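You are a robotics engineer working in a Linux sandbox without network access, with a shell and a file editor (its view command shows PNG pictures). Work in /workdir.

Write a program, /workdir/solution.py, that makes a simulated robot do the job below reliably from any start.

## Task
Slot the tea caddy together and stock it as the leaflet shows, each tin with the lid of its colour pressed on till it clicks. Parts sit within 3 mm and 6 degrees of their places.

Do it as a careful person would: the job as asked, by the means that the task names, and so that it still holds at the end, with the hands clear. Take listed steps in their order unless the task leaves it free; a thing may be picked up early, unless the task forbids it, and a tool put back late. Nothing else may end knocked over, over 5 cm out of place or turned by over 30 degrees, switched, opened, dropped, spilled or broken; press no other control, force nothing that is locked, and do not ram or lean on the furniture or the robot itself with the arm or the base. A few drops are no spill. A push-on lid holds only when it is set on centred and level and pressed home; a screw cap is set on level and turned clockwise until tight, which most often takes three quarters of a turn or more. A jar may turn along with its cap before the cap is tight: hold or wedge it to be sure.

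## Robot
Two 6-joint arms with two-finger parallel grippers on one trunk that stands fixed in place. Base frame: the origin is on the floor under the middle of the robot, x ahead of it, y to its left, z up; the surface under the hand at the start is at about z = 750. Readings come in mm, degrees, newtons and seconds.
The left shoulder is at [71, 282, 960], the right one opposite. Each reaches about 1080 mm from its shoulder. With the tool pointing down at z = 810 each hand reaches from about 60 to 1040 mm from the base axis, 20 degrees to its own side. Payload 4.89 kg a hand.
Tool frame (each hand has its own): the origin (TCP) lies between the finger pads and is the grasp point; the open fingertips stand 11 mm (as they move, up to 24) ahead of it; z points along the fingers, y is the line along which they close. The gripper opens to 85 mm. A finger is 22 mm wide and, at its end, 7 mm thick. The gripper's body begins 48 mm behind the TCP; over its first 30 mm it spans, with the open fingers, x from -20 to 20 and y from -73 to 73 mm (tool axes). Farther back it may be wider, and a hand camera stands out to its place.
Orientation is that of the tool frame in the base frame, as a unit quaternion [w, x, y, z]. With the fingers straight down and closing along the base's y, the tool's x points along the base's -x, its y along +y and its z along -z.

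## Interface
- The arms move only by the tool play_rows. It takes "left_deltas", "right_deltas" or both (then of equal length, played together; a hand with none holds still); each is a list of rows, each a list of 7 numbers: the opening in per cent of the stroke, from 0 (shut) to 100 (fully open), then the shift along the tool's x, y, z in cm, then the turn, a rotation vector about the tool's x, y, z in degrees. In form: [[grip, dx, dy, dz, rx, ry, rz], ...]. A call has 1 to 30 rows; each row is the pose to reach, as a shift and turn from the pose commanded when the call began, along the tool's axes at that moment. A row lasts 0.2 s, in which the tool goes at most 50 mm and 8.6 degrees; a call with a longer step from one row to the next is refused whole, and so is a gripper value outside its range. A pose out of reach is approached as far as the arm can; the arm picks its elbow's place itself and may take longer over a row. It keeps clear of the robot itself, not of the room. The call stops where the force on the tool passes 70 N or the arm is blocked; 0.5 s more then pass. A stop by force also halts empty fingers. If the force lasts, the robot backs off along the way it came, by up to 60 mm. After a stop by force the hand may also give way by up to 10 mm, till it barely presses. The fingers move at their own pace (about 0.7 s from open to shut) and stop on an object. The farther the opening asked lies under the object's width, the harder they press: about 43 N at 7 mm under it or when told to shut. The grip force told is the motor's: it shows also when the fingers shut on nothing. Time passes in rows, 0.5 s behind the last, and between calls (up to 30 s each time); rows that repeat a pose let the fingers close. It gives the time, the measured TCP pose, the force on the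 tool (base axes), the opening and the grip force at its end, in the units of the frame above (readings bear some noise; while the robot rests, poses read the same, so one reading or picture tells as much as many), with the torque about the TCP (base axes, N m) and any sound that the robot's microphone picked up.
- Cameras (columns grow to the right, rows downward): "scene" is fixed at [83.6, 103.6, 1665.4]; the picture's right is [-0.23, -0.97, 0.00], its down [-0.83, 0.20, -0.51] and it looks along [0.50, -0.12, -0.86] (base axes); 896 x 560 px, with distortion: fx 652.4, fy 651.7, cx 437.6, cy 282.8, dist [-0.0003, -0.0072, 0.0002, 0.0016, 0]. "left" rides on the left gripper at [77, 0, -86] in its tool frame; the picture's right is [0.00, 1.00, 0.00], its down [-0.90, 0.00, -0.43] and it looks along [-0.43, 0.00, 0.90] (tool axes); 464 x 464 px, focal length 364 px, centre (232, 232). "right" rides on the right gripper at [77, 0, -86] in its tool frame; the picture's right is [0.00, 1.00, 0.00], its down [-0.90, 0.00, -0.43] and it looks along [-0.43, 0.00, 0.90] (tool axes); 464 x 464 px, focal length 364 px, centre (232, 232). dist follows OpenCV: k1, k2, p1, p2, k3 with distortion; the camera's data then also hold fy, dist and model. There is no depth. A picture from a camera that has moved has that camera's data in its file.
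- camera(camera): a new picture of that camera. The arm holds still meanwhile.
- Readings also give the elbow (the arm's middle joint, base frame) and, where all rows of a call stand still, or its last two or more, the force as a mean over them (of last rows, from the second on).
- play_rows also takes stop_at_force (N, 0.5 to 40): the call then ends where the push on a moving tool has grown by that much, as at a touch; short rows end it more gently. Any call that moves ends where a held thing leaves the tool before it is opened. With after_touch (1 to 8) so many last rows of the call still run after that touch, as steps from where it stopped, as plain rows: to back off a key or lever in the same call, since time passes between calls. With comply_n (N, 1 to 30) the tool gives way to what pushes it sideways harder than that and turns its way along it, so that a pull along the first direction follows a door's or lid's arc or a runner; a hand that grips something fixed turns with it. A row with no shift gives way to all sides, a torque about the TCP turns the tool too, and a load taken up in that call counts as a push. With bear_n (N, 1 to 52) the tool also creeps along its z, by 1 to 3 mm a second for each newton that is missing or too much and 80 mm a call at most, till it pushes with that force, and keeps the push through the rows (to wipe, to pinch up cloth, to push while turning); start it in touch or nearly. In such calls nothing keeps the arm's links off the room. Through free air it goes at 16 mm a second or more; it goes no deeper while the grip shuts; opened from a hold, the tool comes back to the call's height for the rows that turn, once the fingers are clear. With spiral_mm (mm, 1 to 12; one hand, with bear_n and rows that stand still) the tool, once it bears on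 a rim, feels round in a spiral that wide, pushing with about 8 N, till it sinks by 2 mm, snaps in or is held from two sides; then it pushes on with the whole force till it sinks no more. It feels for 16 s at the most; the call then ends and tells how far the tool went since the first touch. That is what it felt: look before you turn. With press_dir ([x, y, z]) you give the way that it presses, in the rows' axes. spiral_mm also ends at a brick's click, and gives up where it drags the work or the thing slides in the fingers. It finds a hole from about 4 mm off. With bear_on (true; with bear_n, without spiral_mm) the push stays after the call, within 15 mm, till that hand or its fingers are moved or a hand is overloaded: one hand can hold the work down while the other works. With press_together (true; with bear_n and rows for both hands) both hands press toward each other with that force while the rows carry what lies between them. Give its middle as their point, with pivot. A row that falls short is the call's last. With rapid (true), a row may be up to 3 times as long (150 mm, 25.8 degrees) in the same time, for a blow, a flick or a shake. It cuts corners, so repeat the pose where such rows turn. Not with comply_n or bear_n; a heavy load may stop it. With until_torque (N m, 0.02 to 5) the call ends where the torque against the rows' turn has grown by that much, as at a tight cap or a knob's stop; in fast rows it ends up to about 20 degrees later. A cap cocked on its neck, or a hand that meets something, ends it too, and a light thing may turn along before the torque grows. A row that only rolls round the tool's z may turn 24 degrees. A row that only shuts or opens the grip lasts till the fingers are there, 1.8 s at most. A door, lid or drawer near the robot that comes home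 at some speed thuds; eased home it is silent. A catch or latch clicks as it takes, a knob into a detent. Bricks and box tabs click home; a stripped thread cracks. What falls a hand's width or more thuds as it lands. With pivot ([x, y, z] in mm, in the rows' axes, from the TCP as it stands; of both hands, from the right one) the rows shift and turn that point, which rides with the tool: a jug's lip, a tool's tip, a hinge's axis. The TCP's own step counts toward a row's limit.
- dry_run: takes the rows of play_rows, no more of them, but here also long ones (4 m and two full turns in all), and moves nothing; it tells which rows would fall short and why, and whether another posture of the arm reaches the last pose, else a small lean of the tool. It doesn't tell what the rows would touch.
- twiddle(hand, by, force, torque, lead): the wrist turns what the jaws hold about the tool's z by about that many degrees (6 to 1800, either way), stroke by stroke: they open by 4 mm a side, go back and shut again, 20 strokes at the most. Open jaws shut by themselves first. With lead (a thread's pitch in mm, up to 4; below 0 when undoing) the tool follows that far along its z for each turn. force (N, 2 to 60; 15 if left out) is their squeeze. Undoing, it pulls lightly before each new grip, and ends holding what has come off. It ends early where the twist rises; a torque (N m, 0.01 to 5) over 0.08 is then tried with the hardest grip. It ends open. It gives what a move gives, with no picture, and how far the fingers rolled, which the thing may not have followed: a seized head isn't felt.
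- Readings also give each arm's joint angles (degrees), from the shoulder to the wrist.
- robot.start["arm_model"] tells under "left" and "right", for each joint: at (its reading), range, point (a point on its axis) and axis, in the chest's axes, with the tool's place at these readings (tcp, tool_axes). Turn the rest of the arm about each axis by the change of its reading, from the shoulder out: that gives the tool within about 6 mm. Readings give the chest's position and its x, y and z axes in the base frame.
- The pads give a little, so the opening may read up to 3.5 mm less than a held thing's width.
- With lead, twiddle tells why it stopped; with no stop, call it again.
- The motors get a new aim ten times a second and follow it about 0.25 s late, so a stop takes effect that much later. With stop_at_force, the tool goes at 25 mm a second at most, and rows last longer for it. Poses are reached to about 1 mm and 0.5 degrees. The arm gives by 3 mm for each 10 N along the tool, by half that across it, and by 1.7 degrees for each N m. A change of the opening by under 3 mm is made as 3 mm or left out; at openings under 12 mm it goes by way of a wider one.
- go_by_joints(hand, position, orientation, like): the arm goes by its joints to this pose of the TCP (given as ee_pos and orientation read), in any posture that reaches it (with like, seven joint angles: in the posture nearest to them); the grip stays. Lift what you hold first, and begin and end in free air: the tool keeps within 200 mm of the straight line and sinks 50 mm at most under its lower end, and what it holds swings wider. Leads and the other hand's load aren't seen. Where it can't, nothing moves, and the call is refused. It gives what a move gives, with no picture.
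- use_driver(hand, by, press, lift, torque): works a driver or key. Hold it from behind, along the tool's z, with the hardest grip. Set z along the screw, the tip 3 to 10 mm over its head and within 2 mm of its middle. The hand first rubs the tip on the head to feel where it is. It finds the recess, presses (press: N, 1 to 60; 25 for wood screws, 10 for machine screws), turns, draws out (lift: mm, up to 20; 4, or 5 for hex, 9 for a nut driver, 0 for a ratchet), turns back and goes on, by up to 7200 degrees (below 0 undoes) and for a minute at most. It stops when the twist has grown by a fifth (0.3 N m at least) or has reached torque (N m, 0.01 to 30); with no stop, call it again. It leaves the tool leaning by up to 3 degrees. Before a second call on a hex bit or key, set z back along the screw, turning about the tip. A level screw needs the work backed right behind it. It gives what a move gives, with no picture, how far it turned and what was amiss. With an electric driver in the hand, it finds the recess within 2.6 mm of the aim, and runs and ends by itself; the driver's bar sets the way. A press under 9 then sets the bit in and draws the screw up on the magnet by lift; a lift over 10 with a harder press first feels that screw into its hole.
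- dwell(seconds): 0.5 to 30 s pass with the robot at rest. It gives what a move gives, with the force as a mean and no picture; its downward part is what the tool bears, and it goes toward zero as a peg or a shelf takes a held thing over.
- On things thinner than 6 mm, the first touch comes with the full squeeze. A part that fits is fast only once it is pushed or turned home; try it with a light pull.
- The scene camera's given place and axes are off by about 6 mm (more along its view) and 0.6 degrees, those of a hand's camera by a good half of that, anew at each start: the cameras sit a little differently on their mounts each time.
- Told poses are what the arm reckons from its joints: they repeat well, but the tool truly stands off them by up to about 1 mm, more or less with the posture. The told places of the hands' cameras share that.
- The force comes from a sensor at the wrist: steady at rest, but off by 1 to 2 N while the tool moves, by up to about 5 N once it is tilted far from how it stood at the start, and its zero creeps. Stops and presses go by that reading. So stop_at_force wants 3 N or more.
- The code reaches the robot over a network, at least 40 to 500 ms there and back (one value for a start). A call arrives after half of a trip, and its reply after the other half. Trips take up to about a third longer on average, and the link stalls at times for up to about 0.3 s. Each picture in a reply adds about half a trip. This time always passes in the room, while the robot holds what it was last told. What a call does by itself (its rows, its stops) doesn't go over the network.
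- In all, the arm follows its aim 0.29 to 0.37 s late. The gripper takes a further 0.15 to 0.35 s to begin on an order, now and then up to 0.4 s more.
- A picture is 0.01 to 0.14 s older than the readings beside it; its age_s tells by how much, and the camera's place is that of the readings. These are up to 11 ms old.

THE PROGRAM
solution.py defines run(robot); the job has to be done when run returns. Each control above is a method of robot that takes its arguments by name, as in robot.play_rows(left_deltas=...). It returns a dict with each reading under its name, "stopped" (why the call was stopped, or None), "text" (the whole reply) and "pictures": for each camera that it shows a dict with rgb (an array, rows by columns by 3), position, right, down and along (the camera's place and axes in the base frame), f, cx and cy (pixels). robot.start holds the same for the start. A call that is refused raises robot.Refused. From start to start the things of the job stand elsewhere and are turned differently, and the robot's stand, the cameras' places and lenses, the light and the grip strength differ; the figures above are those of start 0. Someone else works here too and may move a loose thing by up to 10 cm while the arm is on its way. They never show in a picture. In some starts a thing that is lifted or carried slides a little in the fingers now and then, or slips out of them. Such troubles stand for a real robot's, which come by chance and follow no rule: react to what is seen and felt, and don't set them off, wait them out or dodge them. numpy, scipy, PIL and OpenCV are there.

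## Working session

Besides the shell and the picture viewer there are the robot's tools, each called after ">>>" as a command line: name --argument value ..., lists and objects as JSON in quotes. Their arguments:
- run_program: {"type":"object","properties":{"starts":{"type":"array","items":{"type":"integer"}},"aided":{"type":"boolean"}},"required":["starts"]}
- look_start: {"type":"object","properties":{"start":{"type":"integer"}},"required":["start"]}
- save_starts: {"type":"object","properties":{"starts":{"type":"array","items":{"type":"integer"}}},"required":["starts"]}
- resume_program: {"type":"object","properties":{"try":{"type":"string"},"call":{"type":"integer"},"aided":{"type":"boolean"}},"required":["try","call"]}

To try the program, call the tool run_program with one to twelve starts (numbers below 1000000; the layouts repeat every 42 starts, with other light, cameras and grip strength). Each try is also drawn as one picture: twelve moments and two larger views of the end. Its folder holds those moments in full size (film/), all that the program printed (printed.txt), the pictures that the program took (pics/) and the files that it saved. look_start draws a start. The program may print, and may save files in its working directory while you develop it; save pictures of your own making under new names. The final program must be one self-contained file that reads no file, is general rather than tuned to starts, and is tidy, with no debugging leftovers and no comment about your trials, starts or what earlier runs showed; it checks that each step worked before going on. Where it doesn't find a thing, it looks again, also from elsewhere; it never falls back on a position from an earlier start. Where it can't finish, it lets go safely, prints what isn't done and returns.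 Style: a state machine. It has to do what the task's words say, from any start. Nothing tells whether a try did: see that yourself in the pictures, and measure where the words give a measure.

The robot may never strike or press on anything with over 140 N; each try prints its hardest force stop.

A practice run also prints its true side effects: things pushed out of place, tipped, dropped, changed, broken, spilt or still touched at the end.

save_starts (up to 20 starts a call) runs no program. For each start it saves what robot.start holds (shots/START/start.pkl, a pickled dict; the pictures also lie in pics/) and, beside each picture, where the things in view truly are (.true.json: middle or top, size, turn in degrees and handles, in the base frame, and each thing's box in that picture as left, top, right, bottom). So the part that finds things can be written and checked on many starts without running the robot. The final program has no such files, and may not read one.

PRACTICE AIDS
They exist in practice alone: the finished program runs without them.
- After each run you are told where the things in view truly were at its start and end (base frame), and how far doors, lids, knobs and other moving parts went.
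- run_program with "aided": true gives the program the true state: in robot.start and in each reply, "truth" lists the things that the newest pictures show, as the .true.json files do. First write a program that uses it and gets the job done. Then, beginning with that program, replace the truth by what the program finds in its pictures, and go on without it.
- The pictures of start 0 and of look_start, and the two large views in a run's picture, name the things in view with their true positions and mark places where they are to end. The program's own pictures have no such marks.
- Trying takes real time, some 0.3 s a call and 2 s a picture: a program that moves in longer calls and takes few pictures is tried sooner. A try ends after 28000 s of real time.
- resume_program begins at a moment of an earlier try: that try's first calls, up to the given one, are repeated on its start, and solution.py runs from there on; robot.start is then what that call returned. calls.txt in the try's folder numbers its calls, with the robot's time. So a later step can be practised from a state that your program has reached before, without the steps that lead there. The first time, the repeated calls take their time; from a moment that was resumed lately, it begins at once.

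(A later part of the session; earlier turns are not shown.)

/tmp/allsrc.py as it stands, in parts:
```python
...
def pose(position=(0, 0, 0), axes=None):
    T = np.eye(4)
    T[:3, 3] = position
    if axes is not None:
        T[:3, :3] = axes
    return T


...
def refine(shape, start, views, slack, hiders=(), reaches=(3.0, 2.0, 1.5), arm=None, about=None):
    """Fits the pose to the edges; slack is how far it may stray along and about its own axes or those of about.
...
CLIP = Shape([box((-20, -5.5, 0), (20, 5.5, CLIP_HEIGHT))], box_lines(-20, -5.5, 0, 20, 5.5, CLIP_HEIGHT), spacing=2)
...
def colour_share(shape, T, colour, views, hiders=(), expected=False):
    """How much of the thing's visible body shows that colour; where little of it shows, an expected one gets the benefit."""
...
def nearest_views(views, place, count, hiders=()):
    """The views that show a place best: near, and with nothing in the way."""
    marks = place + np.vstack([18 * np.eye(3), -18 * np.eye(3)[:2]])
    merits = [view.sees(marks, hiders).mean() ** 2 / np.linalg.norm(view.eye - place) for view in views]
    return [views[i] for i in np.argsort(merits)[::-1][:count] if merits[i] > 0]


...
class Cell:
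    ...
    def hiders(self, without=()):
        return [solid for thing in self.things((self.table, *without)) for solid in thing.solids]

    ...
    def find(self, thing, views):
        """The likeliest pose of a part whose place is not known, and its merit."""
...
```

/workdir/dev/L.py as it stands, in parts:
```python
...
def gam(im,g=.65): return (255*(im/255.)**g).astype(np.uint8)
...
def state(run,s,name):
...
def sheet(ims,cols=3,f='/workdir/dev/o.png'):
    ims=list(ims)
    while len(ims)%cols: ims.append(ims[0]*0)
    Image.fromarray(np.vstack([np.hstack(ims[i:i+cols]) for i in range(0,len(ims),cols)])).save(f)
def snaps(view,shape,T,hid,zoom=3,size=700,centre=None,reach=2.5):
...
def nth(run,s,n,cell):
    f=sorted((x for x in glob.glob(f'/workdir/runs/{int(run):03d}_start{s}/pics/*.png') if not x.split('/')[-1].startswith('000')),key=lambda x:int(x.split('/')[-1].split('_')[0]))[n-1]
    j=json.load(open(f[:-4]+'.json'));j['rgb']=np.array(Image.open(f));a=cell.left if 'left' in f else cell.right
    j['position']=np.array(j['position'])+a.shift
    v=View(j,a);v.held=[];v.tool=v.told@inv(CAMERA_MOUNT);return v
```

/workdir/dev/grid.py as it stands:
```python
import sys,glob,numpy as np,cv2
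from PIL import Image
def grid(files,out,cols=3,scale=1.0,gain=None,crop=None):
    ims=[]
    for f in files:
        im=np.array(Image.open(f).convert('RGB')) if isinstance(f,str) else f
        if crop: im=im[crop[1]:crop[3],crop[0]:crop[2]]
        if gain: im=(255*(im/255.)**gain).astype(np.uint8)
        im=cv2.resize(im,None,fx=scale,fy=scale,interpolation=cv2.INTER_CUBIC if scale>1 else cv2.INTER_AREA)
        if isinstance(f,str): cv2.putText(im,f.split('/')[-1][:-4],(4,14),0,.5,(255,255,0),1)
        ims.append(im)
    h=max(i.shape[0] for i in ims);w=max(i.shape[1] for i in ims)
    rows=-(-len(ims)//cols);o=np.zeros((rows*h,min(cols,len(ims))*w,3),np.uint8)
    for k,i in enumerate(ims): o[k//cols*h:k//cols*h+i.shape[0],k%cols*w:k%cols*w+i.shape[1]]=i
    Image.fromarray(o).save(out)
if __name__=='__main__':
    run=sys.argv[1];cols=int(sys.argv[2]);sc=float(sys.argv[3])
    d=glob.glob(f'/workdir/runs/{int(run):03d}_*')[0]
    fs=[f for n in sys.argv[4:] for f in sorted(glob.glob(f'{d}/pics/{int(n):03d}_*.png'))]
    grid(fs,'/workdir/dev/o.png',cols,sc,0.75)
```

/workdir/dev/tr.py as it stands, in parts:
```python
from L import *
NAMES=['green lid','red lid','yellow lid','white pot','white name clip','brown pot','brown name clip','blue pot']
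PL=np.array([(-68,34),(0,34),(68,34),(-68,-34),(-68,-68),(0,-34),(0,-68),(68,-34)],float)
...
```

```bash
cd /workdir; cat src/d_view.py src/e_parts.py; cat dev/L.py dev/hook.py
```

```text
# ---------------------------------------------------------------- pictures

HUES = {"red": (2, 8, 0.45), "yellow": (48, 7, 0.6), "green": (136, 25, 0.35), "blue": (219, 10, 0.5),
        "brown": (23, 8, 0.38), "wood": (35, 9, 0.33), "board": (27, 10, 0.33)}
TRAY_TINT = (0.95, 1.0, 1.05)


def ramp(value, zero, one):
    return np.clip((value - zero) / (one - zero), 0, 1)


def lookup(image, uv):
    """The image's values at pixel places of any array shape."""
    cloud = uv.reshape(-1, 2).astype(np.float32)
    rows = -(-len(cloud) // 1024)
    cloud = np.resize(cloud, (max(rows, 1), 1024, 2))
    found = cv2.remap(image, cloud, None, cv2.INTER_LINEAR, borderMode=cv2.BORDER_CONSTANT, borderValue=0)
    return found.reshape(-1, *image.shape[2:])[:uv[..., 0].size].reshape(uv.shape[:-1] + image.shape[2:])


class View:
    """A picture with its camera; that of a hand follows the calibration of that hand's mount."""

    def __init__(self, picture, arm=None):
        self.rgb = np.asarray(picture["rgb"])[..., :3]
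        axes = np.stack([picture["right"], picture["down"], picture["along"]], 1)
        self.told = pose(picture["position"], Rotation.from_matrix(axes).as_matrix())
        self.focal = np.array([picture["f"], picture.get("fy", picture["f"])])
        self.centre = np.array([picture["cx"], picture["cy"]]) - 0.5
        self.dist = picture.get("dist")
        self.arm = arm
        self.tool, self.opening = (self.told @ inv(CAMERA_MOUNT), arm.opening) if arm else (None, None)
        self.held = arm.load.shape.at(self.tool @ arm.load.in_hand) if arm and arm.load else []

    @property
    def camera(self):
        return nudged(self.told, self.arm.mount) if self.arm else self.told

    @property
    def eye(self):
        return self.camera[:3, 3]

    def project(self, points, camera=None):
        q = apply(inv(self.camera if camera is None else camera), points)
        depth = np.maximum(q[..., 2], 1.0)
        x, y = np.clip(q[..., 0] / depth, -3, 3), np.clip(q[..., 1] / depth, -3, 3)
        if self.dist is not None:
            k1, k2, p1, p2, k3 = self.dist
            r2 = np.minimum(x * x + y * y, 1.5)
            gain = 1 + r2 * (k1 + r2 * (k2 + r2 * k3))
            x, y = x * gain + 2 * p1 * x * y + p2 * (r2 + 2 * x * x), y * gain + p1 * (r2 + 2 * y * y) + 2 * p2 * x * y
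        return np.stack([x, y], -1) * self.focal + self.centre

    def cover(self, solids, grow=0):
        """The pixels that the solids take up, grown by so many pixels."""
        mask = np.zeros(self.rgb.shape[:2], np.uint8)
        back = inv(self.camera)
        for solid in solids:
            corners = solid.corners()
            if (apply(back, corners)[:, 2] < 5).any():
                corners = solid.skin(solid.half.max() / 8)
                corners = corners[apply(back, corners)[:, 2] > 5]
            if len(corners) > 2:
                cv2.fillConvexPoly(mask, cv2.convexHull(self.project(corners).round().astype(np.int32)), 1)
        return cv2.dilate(mask, np.ones((2 * grow + 1, 2 * grow + 1), np.uint8)) > 0

    def clear(self):
        """1 where a pixel shows the room, 0 at the border and behind the hand's own fingers."""
        mask = np.zeros(self.rgb.shape[:2], np.float32)
        mask[3:-3, 3:-3] = 1
        if self.arm:
            fingers = [s.moved(self.tool) for s in finger_solids(self.opening) + PALM_SOLIDS[:2]]
            mask[self.cover(fingers, 3 if self.arm.calibrated else 14)] = 0
        return mask

    def sees(self, points, hiders=()):
        """For each point: whether it is in the picture with none of the solids before it."""
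        seen, hiders = lookup(self.clear, self.project(points)) > 0.99, [*hiders, *self.held]
        if seen.any() and hiders:
            points = points + 2 * unit(self.eye - points)
            middle = points[seen].mean(0)
            sight = self.eye + np.linspace(0, 1, 40)[:, None] * (middle - self.eye)
            reach = np.linalg.norm(points[seen] - middle, axis=1).max() + 12
            for solid in hiders:
                if solid.distance(sight).min() < reach:
                    seen &= ~solid.hides(self.eye, points, 0.7)
        return seen

    @property
    def tint(self):
        """For each pixel: its red, green and blue as multiples of their mean."""
        image = cv2.GaussianBlur(self.rgb.astype(np.float32), (0, 0), 1.3) + 2
        return image / image.mean(2, keepdims=True)

    @property
    @functools.lru_cache(maxsize=8)
    def smooth(self):
        return cv2.GaussianBlur(self.rgb.astype(np.float32), (0, 0), 0.7)

    @functools.lru_cache(maxsize=18)
    def gradients(self, blur):
        """Per pixel the sums over the colours of gx*gx, gx*gy and gy*gy, in units of the picture's grain."""
        image = cv2.GaussianBlur(self.rgb.astype(np.float32), (0, 0), blur) * np.float32(blur / 8.8)
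        gx, gy = cv2.Sobel(image, -1, 1, 0), cv2.Sobel(image, -1, 0, 1)
        tensor = cv2.merge([cv2.transform(product, np.ones((1, 3))) for product in (gx * gx, gx * gy, gy * gy)])
        return tensor / np.float32(max(np.percentile(tensor[::3, ::3, 0] + tensor[::3, ::3, 2], 40), 0.3))

    def edginess(self, uv, normal, blur=1.1):
        """From 0 to 1: how clearly an edge with this normal passes through each pixel place."""
        xx, xy, yy = np.moveaxis(lookup(self.gradients(blur), uv), -1, 0)
        across = xx * normal[..., 0] ** 2 + 2 * xy * normal[..., 0] * normal[..., 1] + yy * normal[..., 1] ** 2
        strength = np.maximum(np.sqrt(np.maximum(across, 0)) - np.sqrt(np.maximum(xx + yy - across, 0)) - 0.7, 0)
        return strength / (strength + 4.0)

    @property
    @functools.lru_cache(maxsize=20)
    def hsv(self):
        """Hue, saturation and value without the camera's colour cast, as the tray tells it, or else the whole picture."""
        image = cv2.GaussianBlur(self.rgb.astype(np.float32), (0, 0), 0.9) + 2
        balanced = self.arm and self.arm.grey is not None
        cast = self.arm.grey / TRAY_TINT if balanced else np.median(self.tint[::4, ::4], (0, 1))
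        return cv2.cvtColor((image / cast / 255).astype(np.float32), cv2.COLOR_RGB2HSV)

    @functools.lru_cache(maxsize=20)
    def likeness(self, colour):
        """From 0 to 1 for each pixel: how much it is of that colour. White is warmer than the grey of the tray."""
        hue, saturation, value = cv2.split(self.hsv)
        if colour == "white":
            level = float(np.percentile(value[self.clear > 0], 25))
            red, _, blue = cv2.split(self.tint - self.arm.grey)
            warm = np.maximum(ramp(red - blue, 0.021, 0.054), ramp(value, 0.95, 0.99))
            return warm * ramp(saturation, 0.24, 0.14) * ramp(value, min(1.5 * level, 0.24), min(3.6 * level, 0.6))
        middle, spread, strength = HUES[colour]
        return (ramp(np.abs(wrap(hue - middle)), 1.6 * spread, spread) * ramp(saturation, 0.55 * strength, strength)
                * ramp(value * saturation, 0.02, 0.04))

    def snap(self, uv, normal, reach):
        """The offset along the normal to the best edge within reach, and whether there is one."""
        steps = np.arange(-reach - 0.75, reach + 0.76, 0.25)
        along = np.stack([normal[:, 1], -normal[:, 0]], -1)
        line = uv[:, None] + normal[:, None] * steps[:, None]
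        profile = sum(lookup(self.smooth, line + k * along[:, None]) for k in (-1.2, 0, 1.2)) / 3
        slope = np.linalg.norm(profile[:, 4:] - profile[:, :-4], axis=2)
        places = steps[3:-3]
        before, peak, after = slope[:, :-2], slope[:, 1:-1], slope[:, 2:]
        merit = np.where((peak >= before) & (peak >= after), peak / (1 + (places / reach) ** 2), 0)
        rows, best = np.arange(len(uv)), merit.argmax(1)
        before, peak, after = before[rows, best], peak[rows, best], after[rows, best]
        offset = places[best] + 0.125 * np.clip((after - before) / (2 * peak - before - after + 1e-6), -1, 1)
        weight = self.edginess(uv + normal * offset[:, None], normal) * (merit[rows, best] > 0)
        return offset, weight


# ---------------------------------------------------------------- fitting shapes to pictures

class Shape:
    """The solids of a thing and the edges that it shows: straight lines, rims (radius, z) and round sides."""

    def __init__(self, solids, lines=(), rims=(), sides=(), spacing=4.0, detail=None):
        self.solids, self.lines, self.sides, self.spacing = solids, lines, sides, spacing
        self.detail = solids if detail is None else detail
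        points, ways = [], []
        for a, b in lines:
            a, way = np.array(a, float), np.subtract(b, a)
            count = max(3, int(np.linalg.norm(way) / spacing))
            points.append(a + way * (np.arange(count)[:, None] + 1) / (count + 1))
            ways.append(np.tile(unit(way), (count, 1)))
        for radius, z in rims:
            angles = np.linspace(0, 2 * np.pi, int(2 * np.pi * radius / spacing), endpoint=False)
            ring = np.stack([np.cos(angles), np.sin(angles), 0 * angles], -1)
            points.append(radius * ring + z * Z)
            ways.append(np.cross(Z, ring))
        self.points, self.ways = np.vstack(points), np.vstack(ways)

    def skin(self):
        return np.vstack([solid.skin(7.0) for solid in self.solids])

    def at(self, T):
        return [solid.moved(T) for solid in self.solids]

    def edges(self, T, view, hiders=()):
        """Points and directions, in the shape's frame, of the edges that this view can show."""
        eye = apply(inv(T), view.eye)
        points, ways = [self.points], [self.ways]
        for (radius, low, high), sign in itertools.product(self.sides, (1, -1)):
            if np.hypot(*eye[:2]) > radius + 5:
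                angle = np.arctan2(eye[1], eye[0]) + sign * np.arccos(radius / np.hypot(*eye[:2]))
                heights = np.linspace(low, high, max(2, int((high - low) / self.spacing)) + 2)[1:-1, None]
                points.append(radius * np.array([np.cos(angle), np.sin(angle), 0]) + heights * Z)
                ways.append(np.tile(Z, (len(heights), 1)))
        points, ways = np.vstack(points), np.vstack(ways)
        placed = apply(T, points)
        seen = np.linalg.norm(view.project(placed + ways @ T[:3, :3].T) - view.project(placed), axis=1) > 0.15
        for solid in self.detail:
            seen &= ~solid.hides(eye, points, -0.25)
        seen[seen] = view.sees(placed[seen], hiders)
        return points[seen], ways[seen]


def project_edges(view, poses, points, ways):
    """Pixel places and normals of edge points, for one pose or a stack of them."""
    axes = np.swapaxes(poses[..., :3, :3], -1, -2)
    placed = points @ axes + poses[..., None, :3, 3]
    uv = view.project(placed)
    along = unit(view.project(placed + ways @ axes) - uv)
    return uv, np.stack([-along[..., 1], along[..., 0]], -1)


def edge_scores(shape, poses, views, hiders=(), tolerance=0.0, most=160):
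    """For each of some nearby poses, from 0 to 1: how well edges within the tolerance bear the shape out."""
    poses = np.asarray(poses)
    total, count = np.zeros(len(poses)), 0
    middle = poses[np.linalg.norm(poses[:, :3, 3] - poses[:, :3, 3].mean(0), axis=1).argmin()]
    for view in views:
        points, ways = shape.edges(middle, view, hiders)
        every = len(points) // most + 1
        if len(points):
            pixels = tolerance * view.focal[0] / np.linalg.norm(apply(middle, points.mean(0)) - view.eye)
            blur = 1.1 if pixels < 2.5 else 2.0 if pixels < 5 else 3.5
            for i in range(0, len(poses), 2000):
                uv, normal = project_edges(view, poses[i:i + 2000], points[::every], ways[::every])
                total[i:i + 2000] += every * view.edginess(uv, normal, blur).sum(1)
            count += len(points)
    return total / max(count, 20)


def pose_grid(T, **spans):
    """Poses round T; each of x, y, z, rx, ry, rz that is given as (half range, step) is varied."""
    names = ("x", "y", "z", "rx", "ry", "rz")
    values = [np.arange(-round(spans[n][0] / spans[n][1]), round(spans[n][0] / spans[n][1]) + 1) * spans[n][1]
              if n in spans else [0.0] for n in names]
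    steps = np.stack(np.meshgrid(*values), -1).reshape(-1, 6)
    grid = np.tile(np.eye(4), (len(steps), 1, 1))
    grid[:, :3, :3], grid[:, :3, 3] = turn(steps[:, 3:]), steps[:, :3]
    return T @ grid


def sweep(shape, T, views, hiders=(), about=None, **spans):
    """The pose of a grid round T, along its own axes or those of about, at which the edges fit best."""
    about = T if about is None else about
    grid = pose_grid(about, **spans) @ inv(about) @ T
    tolerance = max(step for name, (_, step) in spans.items() if len(name) == 1)
    return grid[edge_scores(shape, grid, views, hiders, tolerance).argmax()]


def refine(shape, start, views, slack, hiders=(), reaches=(3.0, 2.0, 1.5), arm=None, about=None):
    """Fits the pose to the edges; slack is how far it may stray along and about its own axes or those of about.

    With arm, that hand's camera mount is fitted along. Returns the pose and the share of edge points borne out."""
    about = start if about is None else about
    slack = np.r_[np.maximum(slack, 1e-3), [4.0] * 3 + [0.5] * 3 if arm else []]
    step = np.r_[np.zeros(6), arm.mount if arm else []]
    support = 0.0
    for reach in reaches:
        T, matches, count = stepped(start, step, about), [], 0
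        for view in views:
            points, ways = shape.edges(T, view, hiders)
            count += len(points)
            if len(points):
                uv, normal = project_edges(view, T, points, ways)
                offset, weight = view.snap(uv, normal, reach)
                matches.append((view, points, uv + normal * offset[:, None], normal, weight))
        if count < 8:
            return T, 0.0

        def misses(step):
            T = stepped(start, step, about)
            return np.concatenate([((view.project(apply(T, points), nudged(view.told, step[6:]) if arm else None) - found)
                                    * normal).sum(1) for view, points, found, normal, _ in matches])

        weights = np.concatenate([match[4] for match in matches])
        miss = misses(step)
        slopes = np.stack([(misses(step + 0.01 * e) - miss) / 0.01 for e in np.eye(len(step))], 1)
        change = np.zeros(len(step))
        for k in range(6):
            w = weights / (1 + ((miss + slopes @ change) / (reach / min(1 + k, 3.5))) ** 2)
            change = -np.linalg.solve((slopes.T * w) @ slopes + np.diag(slack ** -2.0), (slopes.T * w) @ miss + step / slack ** 2)
        step = step + change
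        support = ((np.abs(miss + slopes @ change) < 0.9) & (weights > 0.15)).sum() / max(count, 20)
        if arm:
            arm.mount = step[6:]
    return stepped(start, step, about), support


# ---------------------------------------------------------------- the parts
# Each shape's origin is the middle of its underside. The caddy's x runs from left to right, its y to the back.
< truncated lines 290-351 >
...ms=[(25, 0), (25.1, POT_HEIGHT), (22.8, POT_HEIGHT)],
            sides=[(25.15, 2, 68)], spacing=3, detail=[drum(25, 0, POT_HEIGHT), drum(20.5, 60, 86)])
LID = Shape([drum(27.3, 0, LID_HEIGHT)], rims=[(27.3, 0), (27.2, LID_HEIGHT - 0.2)], sides=[(27.3, 1, 13)], spacing=3)
# The radii and heights at which a pot and a lid show their open ends, toward where and up to what angle.
MARKS = {POT: ((6, 14), (76, 80, 84), Z, 100), LID: ((22.5, 23.5), (0,), -Z, 62)}
CLIP = Shape([box((-20, -5.5, 0), (20, 5.5, CLIP_HEIGHT))], box_lines(-20, -5.5, 0, 20, 5.5, CLIP_HEIGHT), spacing=2)

TABLE = Shape([box((0, 0, -40), (TABLE_WIDTH, 1200, 0))],
              [((0, 0, 0), (TABLE_WIDTH, 0, 0))] + [((x, 0, 0), (x, 700, 0)) for x in (0, TABLE_WIDTH)], spacing=10)
ROOM_WALL = box((TABLE_WIDTH, -2000, -750), (TABLE_WIDTH + 400, 2500, 1500))
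TRAY = Shape([box((-130, -145, 0), (130, 145, TRAY_TOP))] + [box((x - 20, -124, 0), (x + 20, -119.4, FIN_TOP)) for x in (-80, 4, 88)],
             outline(-130, -145, 130, 145, TRAY_TOP), spacing=8)
RACK = Shape([box((-126, -60, 0), (126, 60, RACK_TOP))], outline(-126, -60, 126, 60, RACK_TOP), spacing=8)
RACK_WALLS = [TALL_WALL, LONG_WALL, LONG_WALL] + [SHORT_WALL] * 4
SHEET = pose((0, 0, 8.5), turn(X * 59.7))
LEAFLET = Shape([box((-210, 0, -4), (210, 299, 0)).moved(SHEET), box((-210, 0, 0), (210, 170, 4)),
                 box((-210, 100, 0), (210, 170, 170))],
                [apply(SHEET, line) for line in outline(-210, 0, 210, 299, 0)], spacing=8)
LEAFLET.detail = []
PLAN_MIDDLE, PLAN_PITCH, PLAN_TINS, PLAN_POTS, PLAN_CLIPS = 100.6, 25.6, 58.0, 32.5, 19.3
ROBOT_BODY = [box((-110, -520, 0), (150, 520, 800)), drum(45, 800, 1500).moved(pose((-40, 0, 0))),
              drum(70, 790, 900).moved(pose((60, 420, 0))), drum(70, 790, 900).moved(pose((60, -420, 0)))]

# The middles of the areas in which the fixtures are searched for, along the table's axes.
BASE_ON_TABLE, RACK_ON_TABLE = flat((185, 160, 0)), flat((199, 390, 0))
TRAY_ON_TABLE, LEAFLET_ON_TABLE = flat((485, 185, 0)), flat((320, 550, 0))
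STOCK_AREA, LEAFLET_AREA = box((0, 0, 0), (TABLE_WIDTH, 1200, 120)), box((0, 490, 0), (TABLE_WIDTH - 130, 1200, 275))


def rack_slot(index):
    return flat(((index - 3) * RACK_PITCH, 0, RACK_FLOOR), 90)


FULL_RACK = joined([(shape, rack_slot(i)) for i, shape in enumerate(RACK_WALLS)], 8)
ON_TABLE = (8, 8, 1.0, 0, 0, 3)

import glob,pickle,json,sys,types,time
src=''.join(open(f).read() for f in sorted(glob.glob('/workdir/src/[a-z]_*.py')))
open('/tmp/allsrc.py','w').write(src)
exec(compile(src,'/tmp/allsrc.py','exec'))
from grid import grid
from PIL import Image
np.set_printoptions(suppress=True,precision=2,linewidth=170)
U=np.array([.7071,-.7071,0]);V=np.array([.7071,.7071,0])
def rundir(n): return glob.glob(f'/workdir/runs/{int(n):03d}_*')[0]
def fake(hand='left'): return types.SimpleNamespace(mount=np.zeros(6),calibrated=False,tool=None,opening=85,hand=hand,load=None)
def gam(im,g=.65): return (255*(im/255.)**g).astype(np.uint8)
def overlay(view,items,zoom=1,size=None,centre=None,hiders=(),col=(0,255,255)):
    im=cv2.resize(gam(view.rgb),None,fx=zoom,fy=zoom,interpolation=cv2.INTER_CUBIC)
    for shape,T in items:
        p,w=shape.edges(T,view,hiders)
        for u in view.project(apply(T,p)):
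            x,y=((u+.5)*zoom-.5).round().astype(int)
            im[max(y,0):y+1+(zoom>1.9),max(x,0):x+1+(zoom>1.9)]=col
    if size:
        c=(view.project(items[0][1][:3,3] if centre is None else centre)*zoom).astype(int)
        im=cv2.getRectSubPix(im,(size,size),(float(c[0]),float(c[1])))
    return im
def ruled(view,o,ex,ey,w,h,s,step=5):
    a,b=np.meshgrid((np.arange(w)-w/2)*s,(np.arange(h)-h/2)*s)
    uv=view.project(np.asarray(o,float)+a[...,None]*ex+b[...,None]*ey).astype(np.float32)
    im=gam(cv2.remap(view.rgb,uv,None,cv2.INTER_CUBIC))
    for k in range(-600,601,step):
        x=int(round(w/2+k/s));y=int(round(h/2+k/s))
        cv2.line(im,(x,h-8),(x,h),(255,255,0),1);cv2.putText(im,str(k),(x-8,h-12),0,.3,(255,255,0))
        cv2.line(im,(0,y),(8,y),(255,255,0),1);cv2.putText(im,str(k),(10,y+3),0,.3,(255,255,0))
        for j in range(-600,601,step): cv2.circle(im,(x,int(round(h/2+j/s))),0,(0,255,255),1)
    return im
def shot(s):
    d=pickle.load(open(f'/workdir/shots/{s}/start.pkl','rb'))
    t=json.load(open(f'/workdir/shots/{s}/pics/000_scene.true.json'))['things']
    vs={'scene':View(d['pictures']['scene'])}
    for h in HANDS:
        a=fake(h);w,x,y,z=d[h+'_orientation'];a.tool=pose(d[h+'_ee_pos'],Rotation.from_quat([x,y,z,w]).as_matrix());vs[h]=View(d['pictures'][h],a)
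    return d,t,vs
class Mock:
    Refused=RuntimeError
    def __init__(self,s):
        self.start=pickle.load(open(f'/workdir/shots/{s}/start.pkl','rb'));self.r={k:v for k,v in self.start.items() if k!='pictures'};self.calls=0
        self.T={h:pose(self.r[h+'_ee_pos'],Rotation.from_quat(np.roll(self.r[h+'_orientation'],-1)).as_matrix()) for h in HANDS}
    def play_rows(self,left_deltas=None,right_deltas=None,**o):
        h='left' if left_deltas else 'right';rows=left_deltas or right_deltas;r=np.array(rows[-1]);self.calls+=1
        self.T[h]=nudged(self.T[h],np.r_[r[1:4]*10,r[4:]]);self.r['clock']+=.2*len(rows)+.8
        self.r[h+'_ee_pos']=self.T[h][:3,3];self.r[h+'_orientation']=np.roll(Rotation.from_matrix(self.T[h][:3,:3]).as_quat(),1);self.r[h+'_opening']=r[0]*.85
        return dict(self.r,stopped=None,text='')
    def camera(self,camera):
        p=dict(self.start['pictures'][camera])
        if camera!='scene':
            C=self.T[camera]@CAMERA_MOUNT;p.update(position=C[:3,3],right=C[:3,0],down=C[:3,1],along=C[:3,2])
        return dict(pictures={camera:p})
def load(run,s):
    d=pickle.load(open(f'/workdir/runs/{int(run):03d}_start{s}/log.pkl','rb'));a=fake();a.mount=d['mount'];a.calibrated=True;vs=[]
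    for rgb,told,focal,centre,op in d['views']:
        a.opening=op;v=View(dict(rgb=rgb,position=told[:3,3],right=told[:3,0],down=told[:3,1],along=told[:3,2],f=focal[0],cx=centre[0]+.5,cy=centre[1]+.5),a);vs.append(v)
    d['truth']=json.load(open(f'/workdir/shots/{s%42}/pics/000_scene.true.json'))['things']
    return d,a,vs
def state(run,s,name):
    import io
    f=name if '/' in name else glob.glob(f'/workdir/runs/{int(run):03d}_start{s}/state_{name}*')[0]
    SH={k:v for k,v in globals().items() if isinstance(v,Shape)}
    class Ld(pickle.Unpickler):
        def persistent_load(self,k): return None if k=='robot' else SH.get(k) or globals()[k]
    j=Ld(open(f,'rb')).load()[0]
    for p in j.cell.parts: p.__dict__.setdefault('lost_at',None);p.__dict__.setdefault('seen',True)
    for a in j.cell.arms:
        a.__dict__.setdefault('barred',[]);a.__dict__.setdefault('grey',None)
        if isinstance(a.grey,float): a.grey=np.float32([1+1.5*a.grey,1,1-1.5*a.grey])
        a.barred=[b for b in a.barred if len(b)==25]
    for p in j.steps: p.__dict__.setdefault('leeway',1.7)
    for v in j.views: v.__dict__.setdefault('held',[])
    return j
def pic(run,s,n,cell):
    f=sorted(glob.glob(f'/workdir/runs/{int(run):03d}_start{s}/pics/*.png'));f=[x for x in f if not x.split('/')[-1].startswith('000')][n]
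    j=json.load(open(f[:-4]+'.json'));j['rgb']=np.array(Image.open(f));a=cell.left if 'left' in f else cell.right
    j['position']=np.array(j['position'])+a.shift
    return View(j,a)
def picn(run,s,n,cell):
    f=glob.glob(f'/workdir/runs/{int(run):03d}_start{s}/pics/{n:03d}_*.png')[0]
    j=json.load(open(f[:-4]+'.json'));j['rgb']=np.array(Image.open(f));a=cell.left if 'left' in f else cell.right
    j['position']=np.array(j['position'])+a.shift
    return View(j,a)
def calls(run,s,lo=0,hi=9999):
    return [(int(x.split('/')[-1][:3]),x.split('/')[-1][4]) for x in sorted(glob.glob(f'/workdir/runs/{int(run):03d}_start{s}/pics/*.png')) if lo<=int(x.split('/')[-1][:3])<=hi]
def sheet(ims,cols=3,f='/workdir/dev/o.png'):
    ims=list(ims)
    while len(ims)%cols: ims.append(ims[0]*0)
    Image.fromarray(np.vstack([np.hstack(ims[i:i+cols]) for i in range(0,len(ims),cols)])).save(f)
def snaps(view,shape,T,hid,zoom=3,size=700,centre=None,reach=2.5):
    im=cv2.resize(gam(view.rgb),None,fx=zoom,fy=zoom,interpolation=cv2.INTER_CUBIC)
    p,w=shape.edges(T,view,hid);uv,n=project_edges(view,T,p,w);o,wt=view.snap(uv,n,reach)
    for u,k,d,q in zip(uv,n,o,wt):
        a=tuple(((u+.5)*zoom-.5).round().astype(int));b=tuple(((u+k*d+.5)*zoom-.5).round().astype(int))
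        col=(255,0,255) if q<=.15 else (0,255,0) if abs(d)<.9 else (255,0,0)
        cv2.line(im,a,b,col,1);cv2.circle(im,a,1,col,-1)
    c=view.project(T[:3,3] if centre is None else centre)*zoom
    return cv2.getRectSubPix(im,(size,size),(float(c[0]),float(c[1])))
def nth(run,s,n,cell):
    f=sorted((x for x in glob.glob(f'/workdir/runs/{int(run):03d}_start{s}/pics/*.png') if not x.split('/')[-1].startswith('000')),key=lambda x:int(x.split('/')[-1].split('_')[0]))[n-1]
    j=json.load(open(f[:-4]+'.json'));j['rgb']=np.array(Image.open(f));a=cell.left if 'left' in f else cell.right
    j['position']=np.array(j['position'])+a.shift
    v=View(j,a);v.held=[];v.tool=v.told@inv(CAMERA_MOUNT);return v

# ======== development only
import pickle, time, traceback, os, io
SHAPES = {k: v for k, v in globals().items() if isinstance(v, Shape)}
CLASSES = {c.__name__: c for c in (Job, Step, Cell, Thing, Arm, View, Solid, Grasp, Plan, Trouble, NoWay)}
View.__getstate__ = lambda self: {k: v for k, v in self.__dict__.items() if k != 'clear'}
class Saver(pickle.Pickler):
    def persistent_id(self, o):
        if isinstance(o, Shape): return next(k for k, v in SHAPES.items() if v is o)
        if isinstance(o, type) and CLASSES.get(o.__name__) is o: return o.__name__
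        if o is ROBOT: return 'robot'
class Loader(pickle.Unpickler):
    def persistent_load(self, k): return ROBOT if k == 'robot' else SHAPES.get(k) or CLASSES[k]
LOG = []
def log(*a): LOG.append(' '.join(str(x) for x in a))
def r1(v): return np.round(np.asarray(v, float), 1).tolist()
class Counter:
    def __init__(self, robot): self.robot, self.start, self.Refused, self.n, self.pics = robot, robot.start, robot.Refused, 0, 0
    def __getattr__(self, name):
        def call(**kw):
            self.n += 1; self.pics += name == 'camera'
            r = getattr(self.robot, name)(**kw)
            if r.get('stopped') and "row's line" not in r['stopped'] or 'spiral_mm' in kw: log('   STOP', self.n, r['stopped'], [l[:150] for l in r['text'].split('\n') if 'spiral' in l or 'felt' in l])
            if name != 'camera': open('trace.txt', 'a').write(f"#{self.n} {name} {[(k, v) for k, v in kw.items() if 'deltas' not in k]}\n" + '\n'.join(l for l in r.get('text', '').split('\n') if not re.match(r'(left|right)_(joint|elbow|orient|moment)|chest', l)) + '\n')
            for h in re.findall(r"heard: (.*)", r.get('text', '')): log('   heard', self.n, h)
            return r
        return call
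def spy(cls, name, show):
    f = getattr(cls, name)
    def g(*a, **k):
        pre = show(*a, **k); r = f(*a, **k); m = pre(r)
        if m: log('  ', name, *m)
        return r
    setattr(cls, name, g)
def _fit(c, t, vs):
    return lambda r: (t.name, len(vs), round(r[1], 2), r1(apart(r[0], t.T)))
spy(Cell, 'fit_level', lambda c, t, T, vs, play=None: lambda r: (len(vs), round(r[1], 2), r1(apart(r[0], T))))
spy(Cell, 'balance', lambda c, a, vs: lambda r: (a.hand, np.round(a.grey, 3)))
def _follow(c, t, vs):
    T = t.T
    return lambda r: (not r or apart(T, t.T)[0] > .8) and (t.name, r, r1(apart(T, t.T)))
def _held(c, t, v):
    def f(r):
        if r is None: return ('NONE',)
        p = pose(12 * Z); D = inv(p) @ r @ inv(t.in_hand) @ p
        return r1([D[0, 3], D[2, 3], turn_of(D)[1]]),
    return f
spy(Cell, 'fit', _fit); spy(Cell, 'follow', _follow); spy(Cell, 'fit_held', _held)
spy(Cell, 'find', lambda c, t, vs: lambda r: (t.name, len(vs), round(r[1], 2), r[0] is not None and (r1(apply(inv(c.table.T), r[0][:3, 3])), round(angle_between(r[0][:3, 2], Z)))))
spy(Cell, 'amiss', lambda c, ps, vs: lambda r: [p.name for p in r])
spy(Cell, 'relocate', lambda c, a, t: (lambda T: lambda r: (t.name, r1(apart(T, t.T))))(t.T))
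spy(Cell, 'calibrate', lambda c, a: lambda r: (a.hand, r1(a.mount), r1(a.shift)))
spy(Arm, 'feel', lambda a, *g, force, step: lambda r: (r or force > 8) and (force, r, r1(a.tool[2, 3] - (JOB.destination @ inv(a.load.in_hand) if a.load else g[-1])[2, 3]), r1(a.force)))
_sc = slot_contrast
def slot_contrast(*a):
    r = _sc(*a); log('   slot', r and round(r, 3)); return r
_bs = busyness
def busyness(*a):
    r = _bs(*a); log('   busy', r and round(r, 1)); return r
RESUME = None
STOP_AT = None
SAVE_AT = ('sight', 'choose', 'carry', 'check', 'recover', 'find_stock', 'review', 'finish')
def _guard(f):
    def g(self, state):
        def h():
            try: return state()
            except ValueError: log(traceback.format_exc()[-700:]); print('VALUEERROR'); raise
        return f(self, h)
    return g
Job.advance = _guard(Job.advance)
def run(robot):
    global ROBOT, JOB
    ROBOT = Counter(robot); odd = []
    if RESUME:
        job, name, ROBOT.n = Loader(open(RESUME, 'rb')).load(); state = getattr(job, name)
        for p in job.cell.parts: p.__dict__.setdefault('lost_at', None)
        if 'PATCH' in globals(): state = PATCH(job) or state
    else:
        job = Job(ROBOT); state = job.find_caddy
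    JOB = job
    try:
        for _ in range(MOST_STATES):
            if not state: break
            name = state.__name__
            job.cell.readings.pop('pictures', None)
            if name in SAVE_AT or name == STOP_AT:
                if not isinstance(job.trouble, (str, type(None))): job.trouble = str(job.trouble)
                Saver(open(f'state_{ROBOT.n:03d}_{name}.pkl', 'wb')).dump((job, name, ROBOT.n))
            if name == STOP_AT: break
            if name in ('sight', 'survey', 'recover', 'press', 'slide', 'shove', 'replan', 'put_back', 'review', 'finish', 'find_caddy'):
                log(name, job.thing and job.thing.name, f'call {ROBOT.n} pic {ROBOT.pics} t {job.cell.readings["clock"]:.0f}', job.trouble if name in ('recover', 'survey') else '')
                if name not in ('sight', 'slide', 'review', 'finish') and ROBOT.n > 25: odd.append(f'{name}@{ROBOT.n}')
            if 'BEFORE' in globals(): state = BEFORE(job, name) or state
            state = job.advance(state)
            if name == 'choose' and job.plan: log('   plan', job.plan.arm.hand, 'final' if job.final else 'STOPOVER', round(job.plan.cost, 1), 'lean', round(angle_between((job.thing.T @ job.plan.grasp.tool)[:3, 2], -Z)), 'open', job.plan.opening)
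            if name == 'check' and job.final and job.thing.T is not None: log('   error', r1(job.step.error(job.thing.T)), job.step.done)
            open('log.txt', 'w').write('\n'.join(LOG) + '\n')
    except Exception:
        print(traceback.format_exc()[-900:])
    print(ROBOT.n, 'calls', *odd[:14])
```

```bash
cd /workdir/dev; ls ../runs/043_start224/ | head -30; cat > t.py <<'E'
from L import *
j=state(43,224,sorted(glob.glob('/workdir/runs/043_start224/state_*find_stock*'))[0]);c=j.cell
t=[p for p in c.parts if p.name=='brown name clip'][0]
T=c.table.T@pose((454.5,150,6))
vs=[nth(43,224,n,c) for n in range(1,36)]
views=j.views
for p in c.parts:
    if p.T is None and p is not t:
        p.T,m=c.find(p,views)
T,m=c.find(t,views);print(m,T)
hid=c.hiders([t])
near=nearest_views(views,T[:3,3]+20*Z,5,hid)
ims=[]
for v in near+vs[17:21]:
    Tn,sup=refine(CLIP,T,[v],np.zeros(6),hid,(1.5,))
    print(sup,colour_share(CLIP,T,'brown',[v],hid))
    ims.append(snaps(v,CLIP,T,hid,3,300))
sheet(ims,5)
E
python t.py
```

```text
calls.txt
film
film.png
log.txt
pics
printed.txt
solution.py
state_034_find_stock.pkl
state_069_find_stock.pkl
state_088_sight.pkl
state_096_choose.pkl
state_101_carry.pkl
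state_111_check.pkl
state_113_sight.pkl
state_115_choose.pkl
state_120_carry.pkl
state_130_check.pkl
state_132_sight.pkl
state_137_choose.pkl
state_142_carry.pkl
state_152_check.pkl
state_154_sight.pkl
state_159_choose.pkl
state_164_carry.pkl
state_174_check.pkl
state_176_sight.pkl
state_178_choose.pkl
state_183_carry.pkl
state_189_sight.pkl
state_198_find_stock.pkl
0.6170332706742748 [[  0.8   -0.59  -0.   655.82]
 [  0.59   0.8    0.   -87.99]
 [  0.    -0.     1.   755.25]
 [  0.     0.     0.     1.  ]]
0.8679245283018868 0.31725597381591797
0.8301886792452831 0.5001918792724609
0.8207547169811321 0.4638444264729818
0.7889908256880734 0.4815431912740072
0.5754716981132075 0.47095269423264724
0.7551020408163265 0.2683483637296237
0.8095238095238095 0.5411421702458308
0.8367346938775511 0.275411110657912
0.0 0.0
```

View /workdir/dev/o.png

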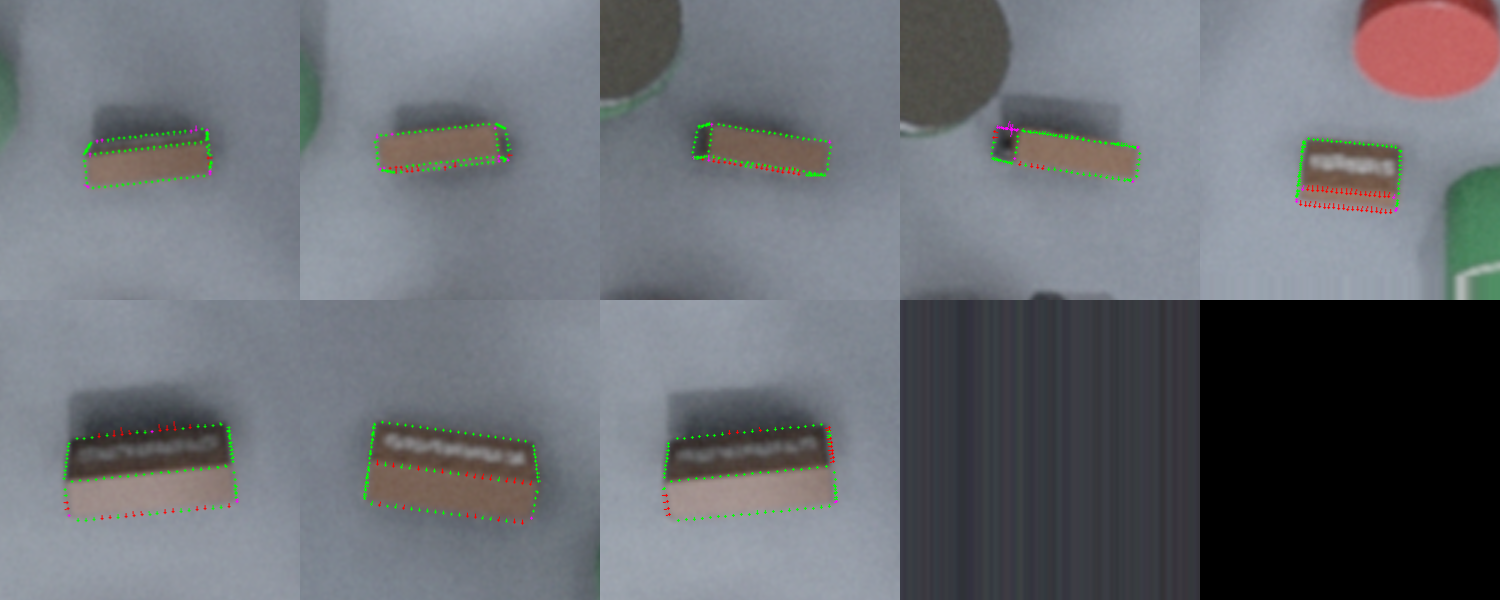

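```bash
cd /workdir; ls runs | sed 's/_start.*//' | uniq -c | tail; grep -h "find .* clip" runs/0{36,37,38,39,41,43}_start*/log.txt | awk '$5==16{print $2,$6}' | sort | awk '{a[$1]=a[$1]" "$2} END{for(k in a) print k, a[k]}'; grep -n -E "DROP|recover|survey|find yellow lid" runs/043_start217/log.txt | sed -n 1,90p | cut -c1-150; nproc
```

```text
     12 034
     12 035
     12 036
     12 037
     12 038
     12 039
      1 040
     12 041
      1 042
     12 043
brown  0.61 0.64 0.66 0.66 0.68 0.7 0.7 0.71 0.73 0.74 0.74 0.74 0.74 0.75 0.76 0.76 0.76 0.76 0.77 0.77 0.77 0.77 0.78 0.78 0.79 0.79 0.79 0.79 0.8 0.81 0.81 0.81 0.82 0.82 0.82 0.82 0.83 0.83 0.83 0.83 0.83 0.83 0.84 0.84 0.84 0.84 0.84 0.85 0.86 0.86 0.87 0.87 0.87 0.9 0.9 0.91 0.92 0.95
white  0.46 0.54 0.58 0.59 0.6 0.6 0.6 0.62 0.69 0.71 0.72 0.73 0.74 0.75 0.75 0.75 0.76 0.76 0.76 0.77 0.77 0.78 0.78 0.79 0.79 0.79 0.79 0.79 0.8 0.8 0.8 0.8 0.81 0.81 0.81 0.82 0.83 0.83 0.84 0.84 0.84 0.85 0.85 0.86 0.86 0.87 0.87 0.87 0.88 0.89 0.89 0.89 0.89 0.89 0.9 0.9 0.9 0.9 0.92 0.92 0.92 0.92 0.93 0.93 0.94 0.95
blue  0.51 0.54 0.75 0.77 0.78 0.78 0.79 0.79 0.8 0.81 0.81 0.82 0.82 0.82 0.82 0.83 0.83 0.84 0.84 0.84 0.84 0.85 0.85 0.85 0.85 0.86 0.86 0.86 0.86 0.86 0.86 0.86 0.86 0.86 0.87 0.87 0.87 0.87 0.87 0.87 0.88 0.89 0.89 0.89 0.89 0.89 0.89 0.89 0.9 0.9 0.9 0.9 0.92 0.92 0.93
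3:survey None call 22 pic 11 t 35 None
7:   find yellow lid 16 0.84 ([488.8, 129.0, 6.0], 0)
20:survey None call 47 pic 22 t 100 None
83:DROP in lift long wall [0.8, -0.3, -24.1, 5.6, 5.1, 0.0]
112:DROP in carry long wall 3 13
113:survey long wall call 245 pic 75 t 550 the long wall is not to be found
121:recover long wall call 259 pic 80 t 606 the long wall slipped out of the fingers
126:survey long wall call 265 pic 82 t 622 the long wall is not to be found
135:recover long wall call 281 pic 87 t 685 the long wall slipped out of the fingers
138:survey long wall call 284 pic 88 t 690 the long wall is not to be found
145:recover long wall call 299 pic 93 t 746 the long wall slipped out of the fingers
148:recover long wall call 301 pic 93 t 748 the long wall slipped out of the fingers
188:DROP in carry white name clip 10 17
190:survey white name clip call 369 pic 107 t 907 the white name clip is not to be found
205:survey white name clip call 401 pic 116 t 1010 the white name clip is not to be found
270:recover green tin call 511 pic 139 t 1268 the green tin slipped out of the fingers
301:recover red tin call 555 pic 150 t 1369 the red tin slipped out of the fingers
350:DROP in carry red lid 10 31
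352:survey red lid call 624 pic 166 t 1503 the red lid is not to be found
405:recover yellow lid call 695 pic 184 t 1689 the yellow lid slipped out of the fingers
409:survey yellow lid call 700 pic 186 t 1694 the yellow lid is not to be found
410:   find yellow lid 3 0.0 False
411:survey yellow lid call 707 pic 189 t 1704 the yellow lid is not to be found
412:   find yellow lid 11 0.0 False
413:survey yellow lid call 726 pic 197 t 1748 the yellow lid is not to be found
414:   find yellow lid 22 0.0 False
415:survey yellow lid call 754 pic 208 t 1829 the yellow lid is not to be found
416:   find yellow lid 8 0.0 False
417:survey yellow lid call 774 pic 216 t 1882 the yellow lid is not to be found
418:   find yellow lid 19 0.0 False
419:survey yellow lid call 802 pic 227 t 1962 the yellow lid is not to be found
420:   find yellow lid 8 0.0 False
421:survey yellow lid call 822 pic 235 t 2014 the yellow lid is not to be found
422:   find yellow lid 19 0.0 False
2
```

```bash
cd /workdir; sed -n 385,412p runs/043_start217/log.txt | cut -c1-170; cat dev/hook_slip.py; grep -n -A14 "^#69[2-7] " runs/043_start217/trace.txt | grep -v "^--" | cut -c1-170 | grep -v -E "right_|^[0-9]+-$" | head -70
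```

```text
   busy 0.9
   plan left final 11.2 lean 14 open 65.6
   fit_level 1 0.83 [1.1, 0.0]
   fit red lid 2 0.82 [2.2, 0.8]
slide red lid call 679 pic 180 t 1654 
   feel 10 False 0.6 [0.3, -0.5, -0.6]
   fit_level 1 0.75 [0.7, 0.0]
   fit red lid 1 0.79 [2.2, 0.5]
   error [0.7, 0.0, 0.0] True
sight yellow lid call 684 pic 181 t 1660 
   fit yellow lid 1 1.0 [0.2, 0.0]
   busy None
   busy 1.0
   plan left final 11.2 lean 28 open 65.6
   fit_level 1 1.0 [0.5, 0.0]
   fit yellow lid 2 1.0 [0.3, 0.0]
   fit_held [-1.7, 5.1, -0.0]
   fit_level 1 0.0 [0.0, 0.0]
replan yellow lid call 694 pic 184 t 1687 
   STOP 695 stopped in row 4 (left hand): the held thing left the tool; the commanded pose is now the measured one []
recover yellow lid call 695 pic 184 t 1689 the yellow lid slipped out of the fingers
sight yellow lid call 696 pic 184 t 1690 
   fit yellow lid 1 0.27 [5.9, 0.4]
   fit yellow lid 2 0.15 [5.7, 2.0]
survey yellow lid call 700 pic 186 t 1694 the yellow lid is not to be found
   find yellow lid 3 0.0 False
survey yellow lid call 707 pic 189 t 1704 the yellow lid is not to be found
   find yellow lid 11 0.0 False

FELL = []
RNG = []
def BEFORE(job, name):
    if name != 'carry' or not job.arm.load: return
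    arm, thing = job.arm, job.thing
    if not RNG: RNG.append(np.random.default_rng(int(abs(job.cell.base.T[:2, 3].sum()) * 1000) % 100000))
    rng = RNG[0]
    fresh = np.linalg.norm((arm.aim @ thing.in_hand - job.origin)[:2, 3]) < 3
    if not fresh or len(FELL) >= 4 or FELL.count(thing) > 0 or rng.random() > (0.05 if thing.shape is CLIP else 0.17): return
    FELL.append(thing)
    try:
        if rng.random() < 0.25:
            goal = shifted(job.destination, headroom(thing, job.destination) * Z) @ inv(thing.in_hand)
            way = arm.route(goal, job.cell.room() + job.cell.other(arm).solids())
            if not way or not job.cell.other(arm).parked: return
            path = [T for A, B in zip([arm.aim] + way, way) for T in arm.leg(A, B)]
            k = int(rng.integers(1, len(path) + 1)); log('DROP in carry', thing.name, k, len(path))
            arm.parked = False; arm.move(*path[:k])
        else:
            off = (rng.uniform(-3, 3), rng.uniform(-3, 3), -rng.uniform(0, 25), rng.uniform(-6, 6), rng.uniform(-6, 6), 0)
            log('DROP in lift', thing.name, r1(off))
            arm.move(nudged(arm.aim @ thing.in_hand, off) @ inv(thing.in_hand))
    except Trouble: return
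    arm.set_grip(thing.width + 8); arm.play([arm.aim] * 2); arm.set_grip(0)
    job.trouble = 'dropped'
    return job.recover
5847:#692 play_rows []
5848-clock: 1681.6
5849-left_ee_pos: [359.8, -6.1, 940.2]
5850-left_force: [0.4, -0.2, -1.1]
5851-left_opening: 53.9
5852-left_gripper_force: 32.2
5857-left joints allow a turn about the tool's z of: [200.0, -150.0]
5858:#693 play_rows []
5859-clock: 1686.9
5860-left_ee_pos: [567.0, -100.5, 916.3]
5861-left_force: [-0.2, -1.0, -1.5]
5862-left_mean force: [-0.08, -0.91, -1.31]
5863-left_opening: 53.9
5864-left_gripper_force: 32.5
5870-left joints allow a turn about the tool's z of: [120.0, -230.0]
5871:#695 play_rows []
5872-clock: 1688.7
5873-left_ee_pos: [564.1, -100.4, 921.7]
5874-left_force: [-0.4, -1.4, -1.3]
5875-left_opening: 0.0
5876-left_gripper_force: 3.9
5881-left joints allow a turn about the tool's z of: [100.0, -240.0]
5882-stopped in row 4 (left hand): the held thing left the tool; the commanded pose is now the measured one
5883:#696 play_rows []
5884-clock: 1690.0
5885-left_ee_pos: [564.0, -100.6, 921.7]
5886-left_force: [-0.6, -1.2, -1.1]
5887-left_mean force: [-0.36, -1.28, -1.15]
5888-left_opening: 0.0
5889-left_gripper_force: 26.0
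5895-left joints allow a turn about the tool's z of: [100.0, -240.0]
5896:#697 play_rows []
5897-clock: 1691.7
5898-left_ee_pos: [554.4, -117.0, 968.1]
5899-left_force: [0.6, -0.9, -1.5]
5900-left_opening: 0.0
5901-left_gripper_force: 26.4
5906-left joints allow a turn about the tool's z of: [100.0, -250.0]
5907-#699 play_rows []
5908-clock: 1694.2
5909-left_ee_pos: [587.5, -60.7, 966.5]
5910-left_force: [0.4, -1.3, -1.4]
```

```bash
cd /workdir/dev; cat > t.py <<'E'
from L import *
j=state(43,217,'695_recover');c=j.cell
sheet([gam(nth(43,217,n,c).rgb) for n in range(181,190)],3)
E
python t.py
```

```text
(no output)
```

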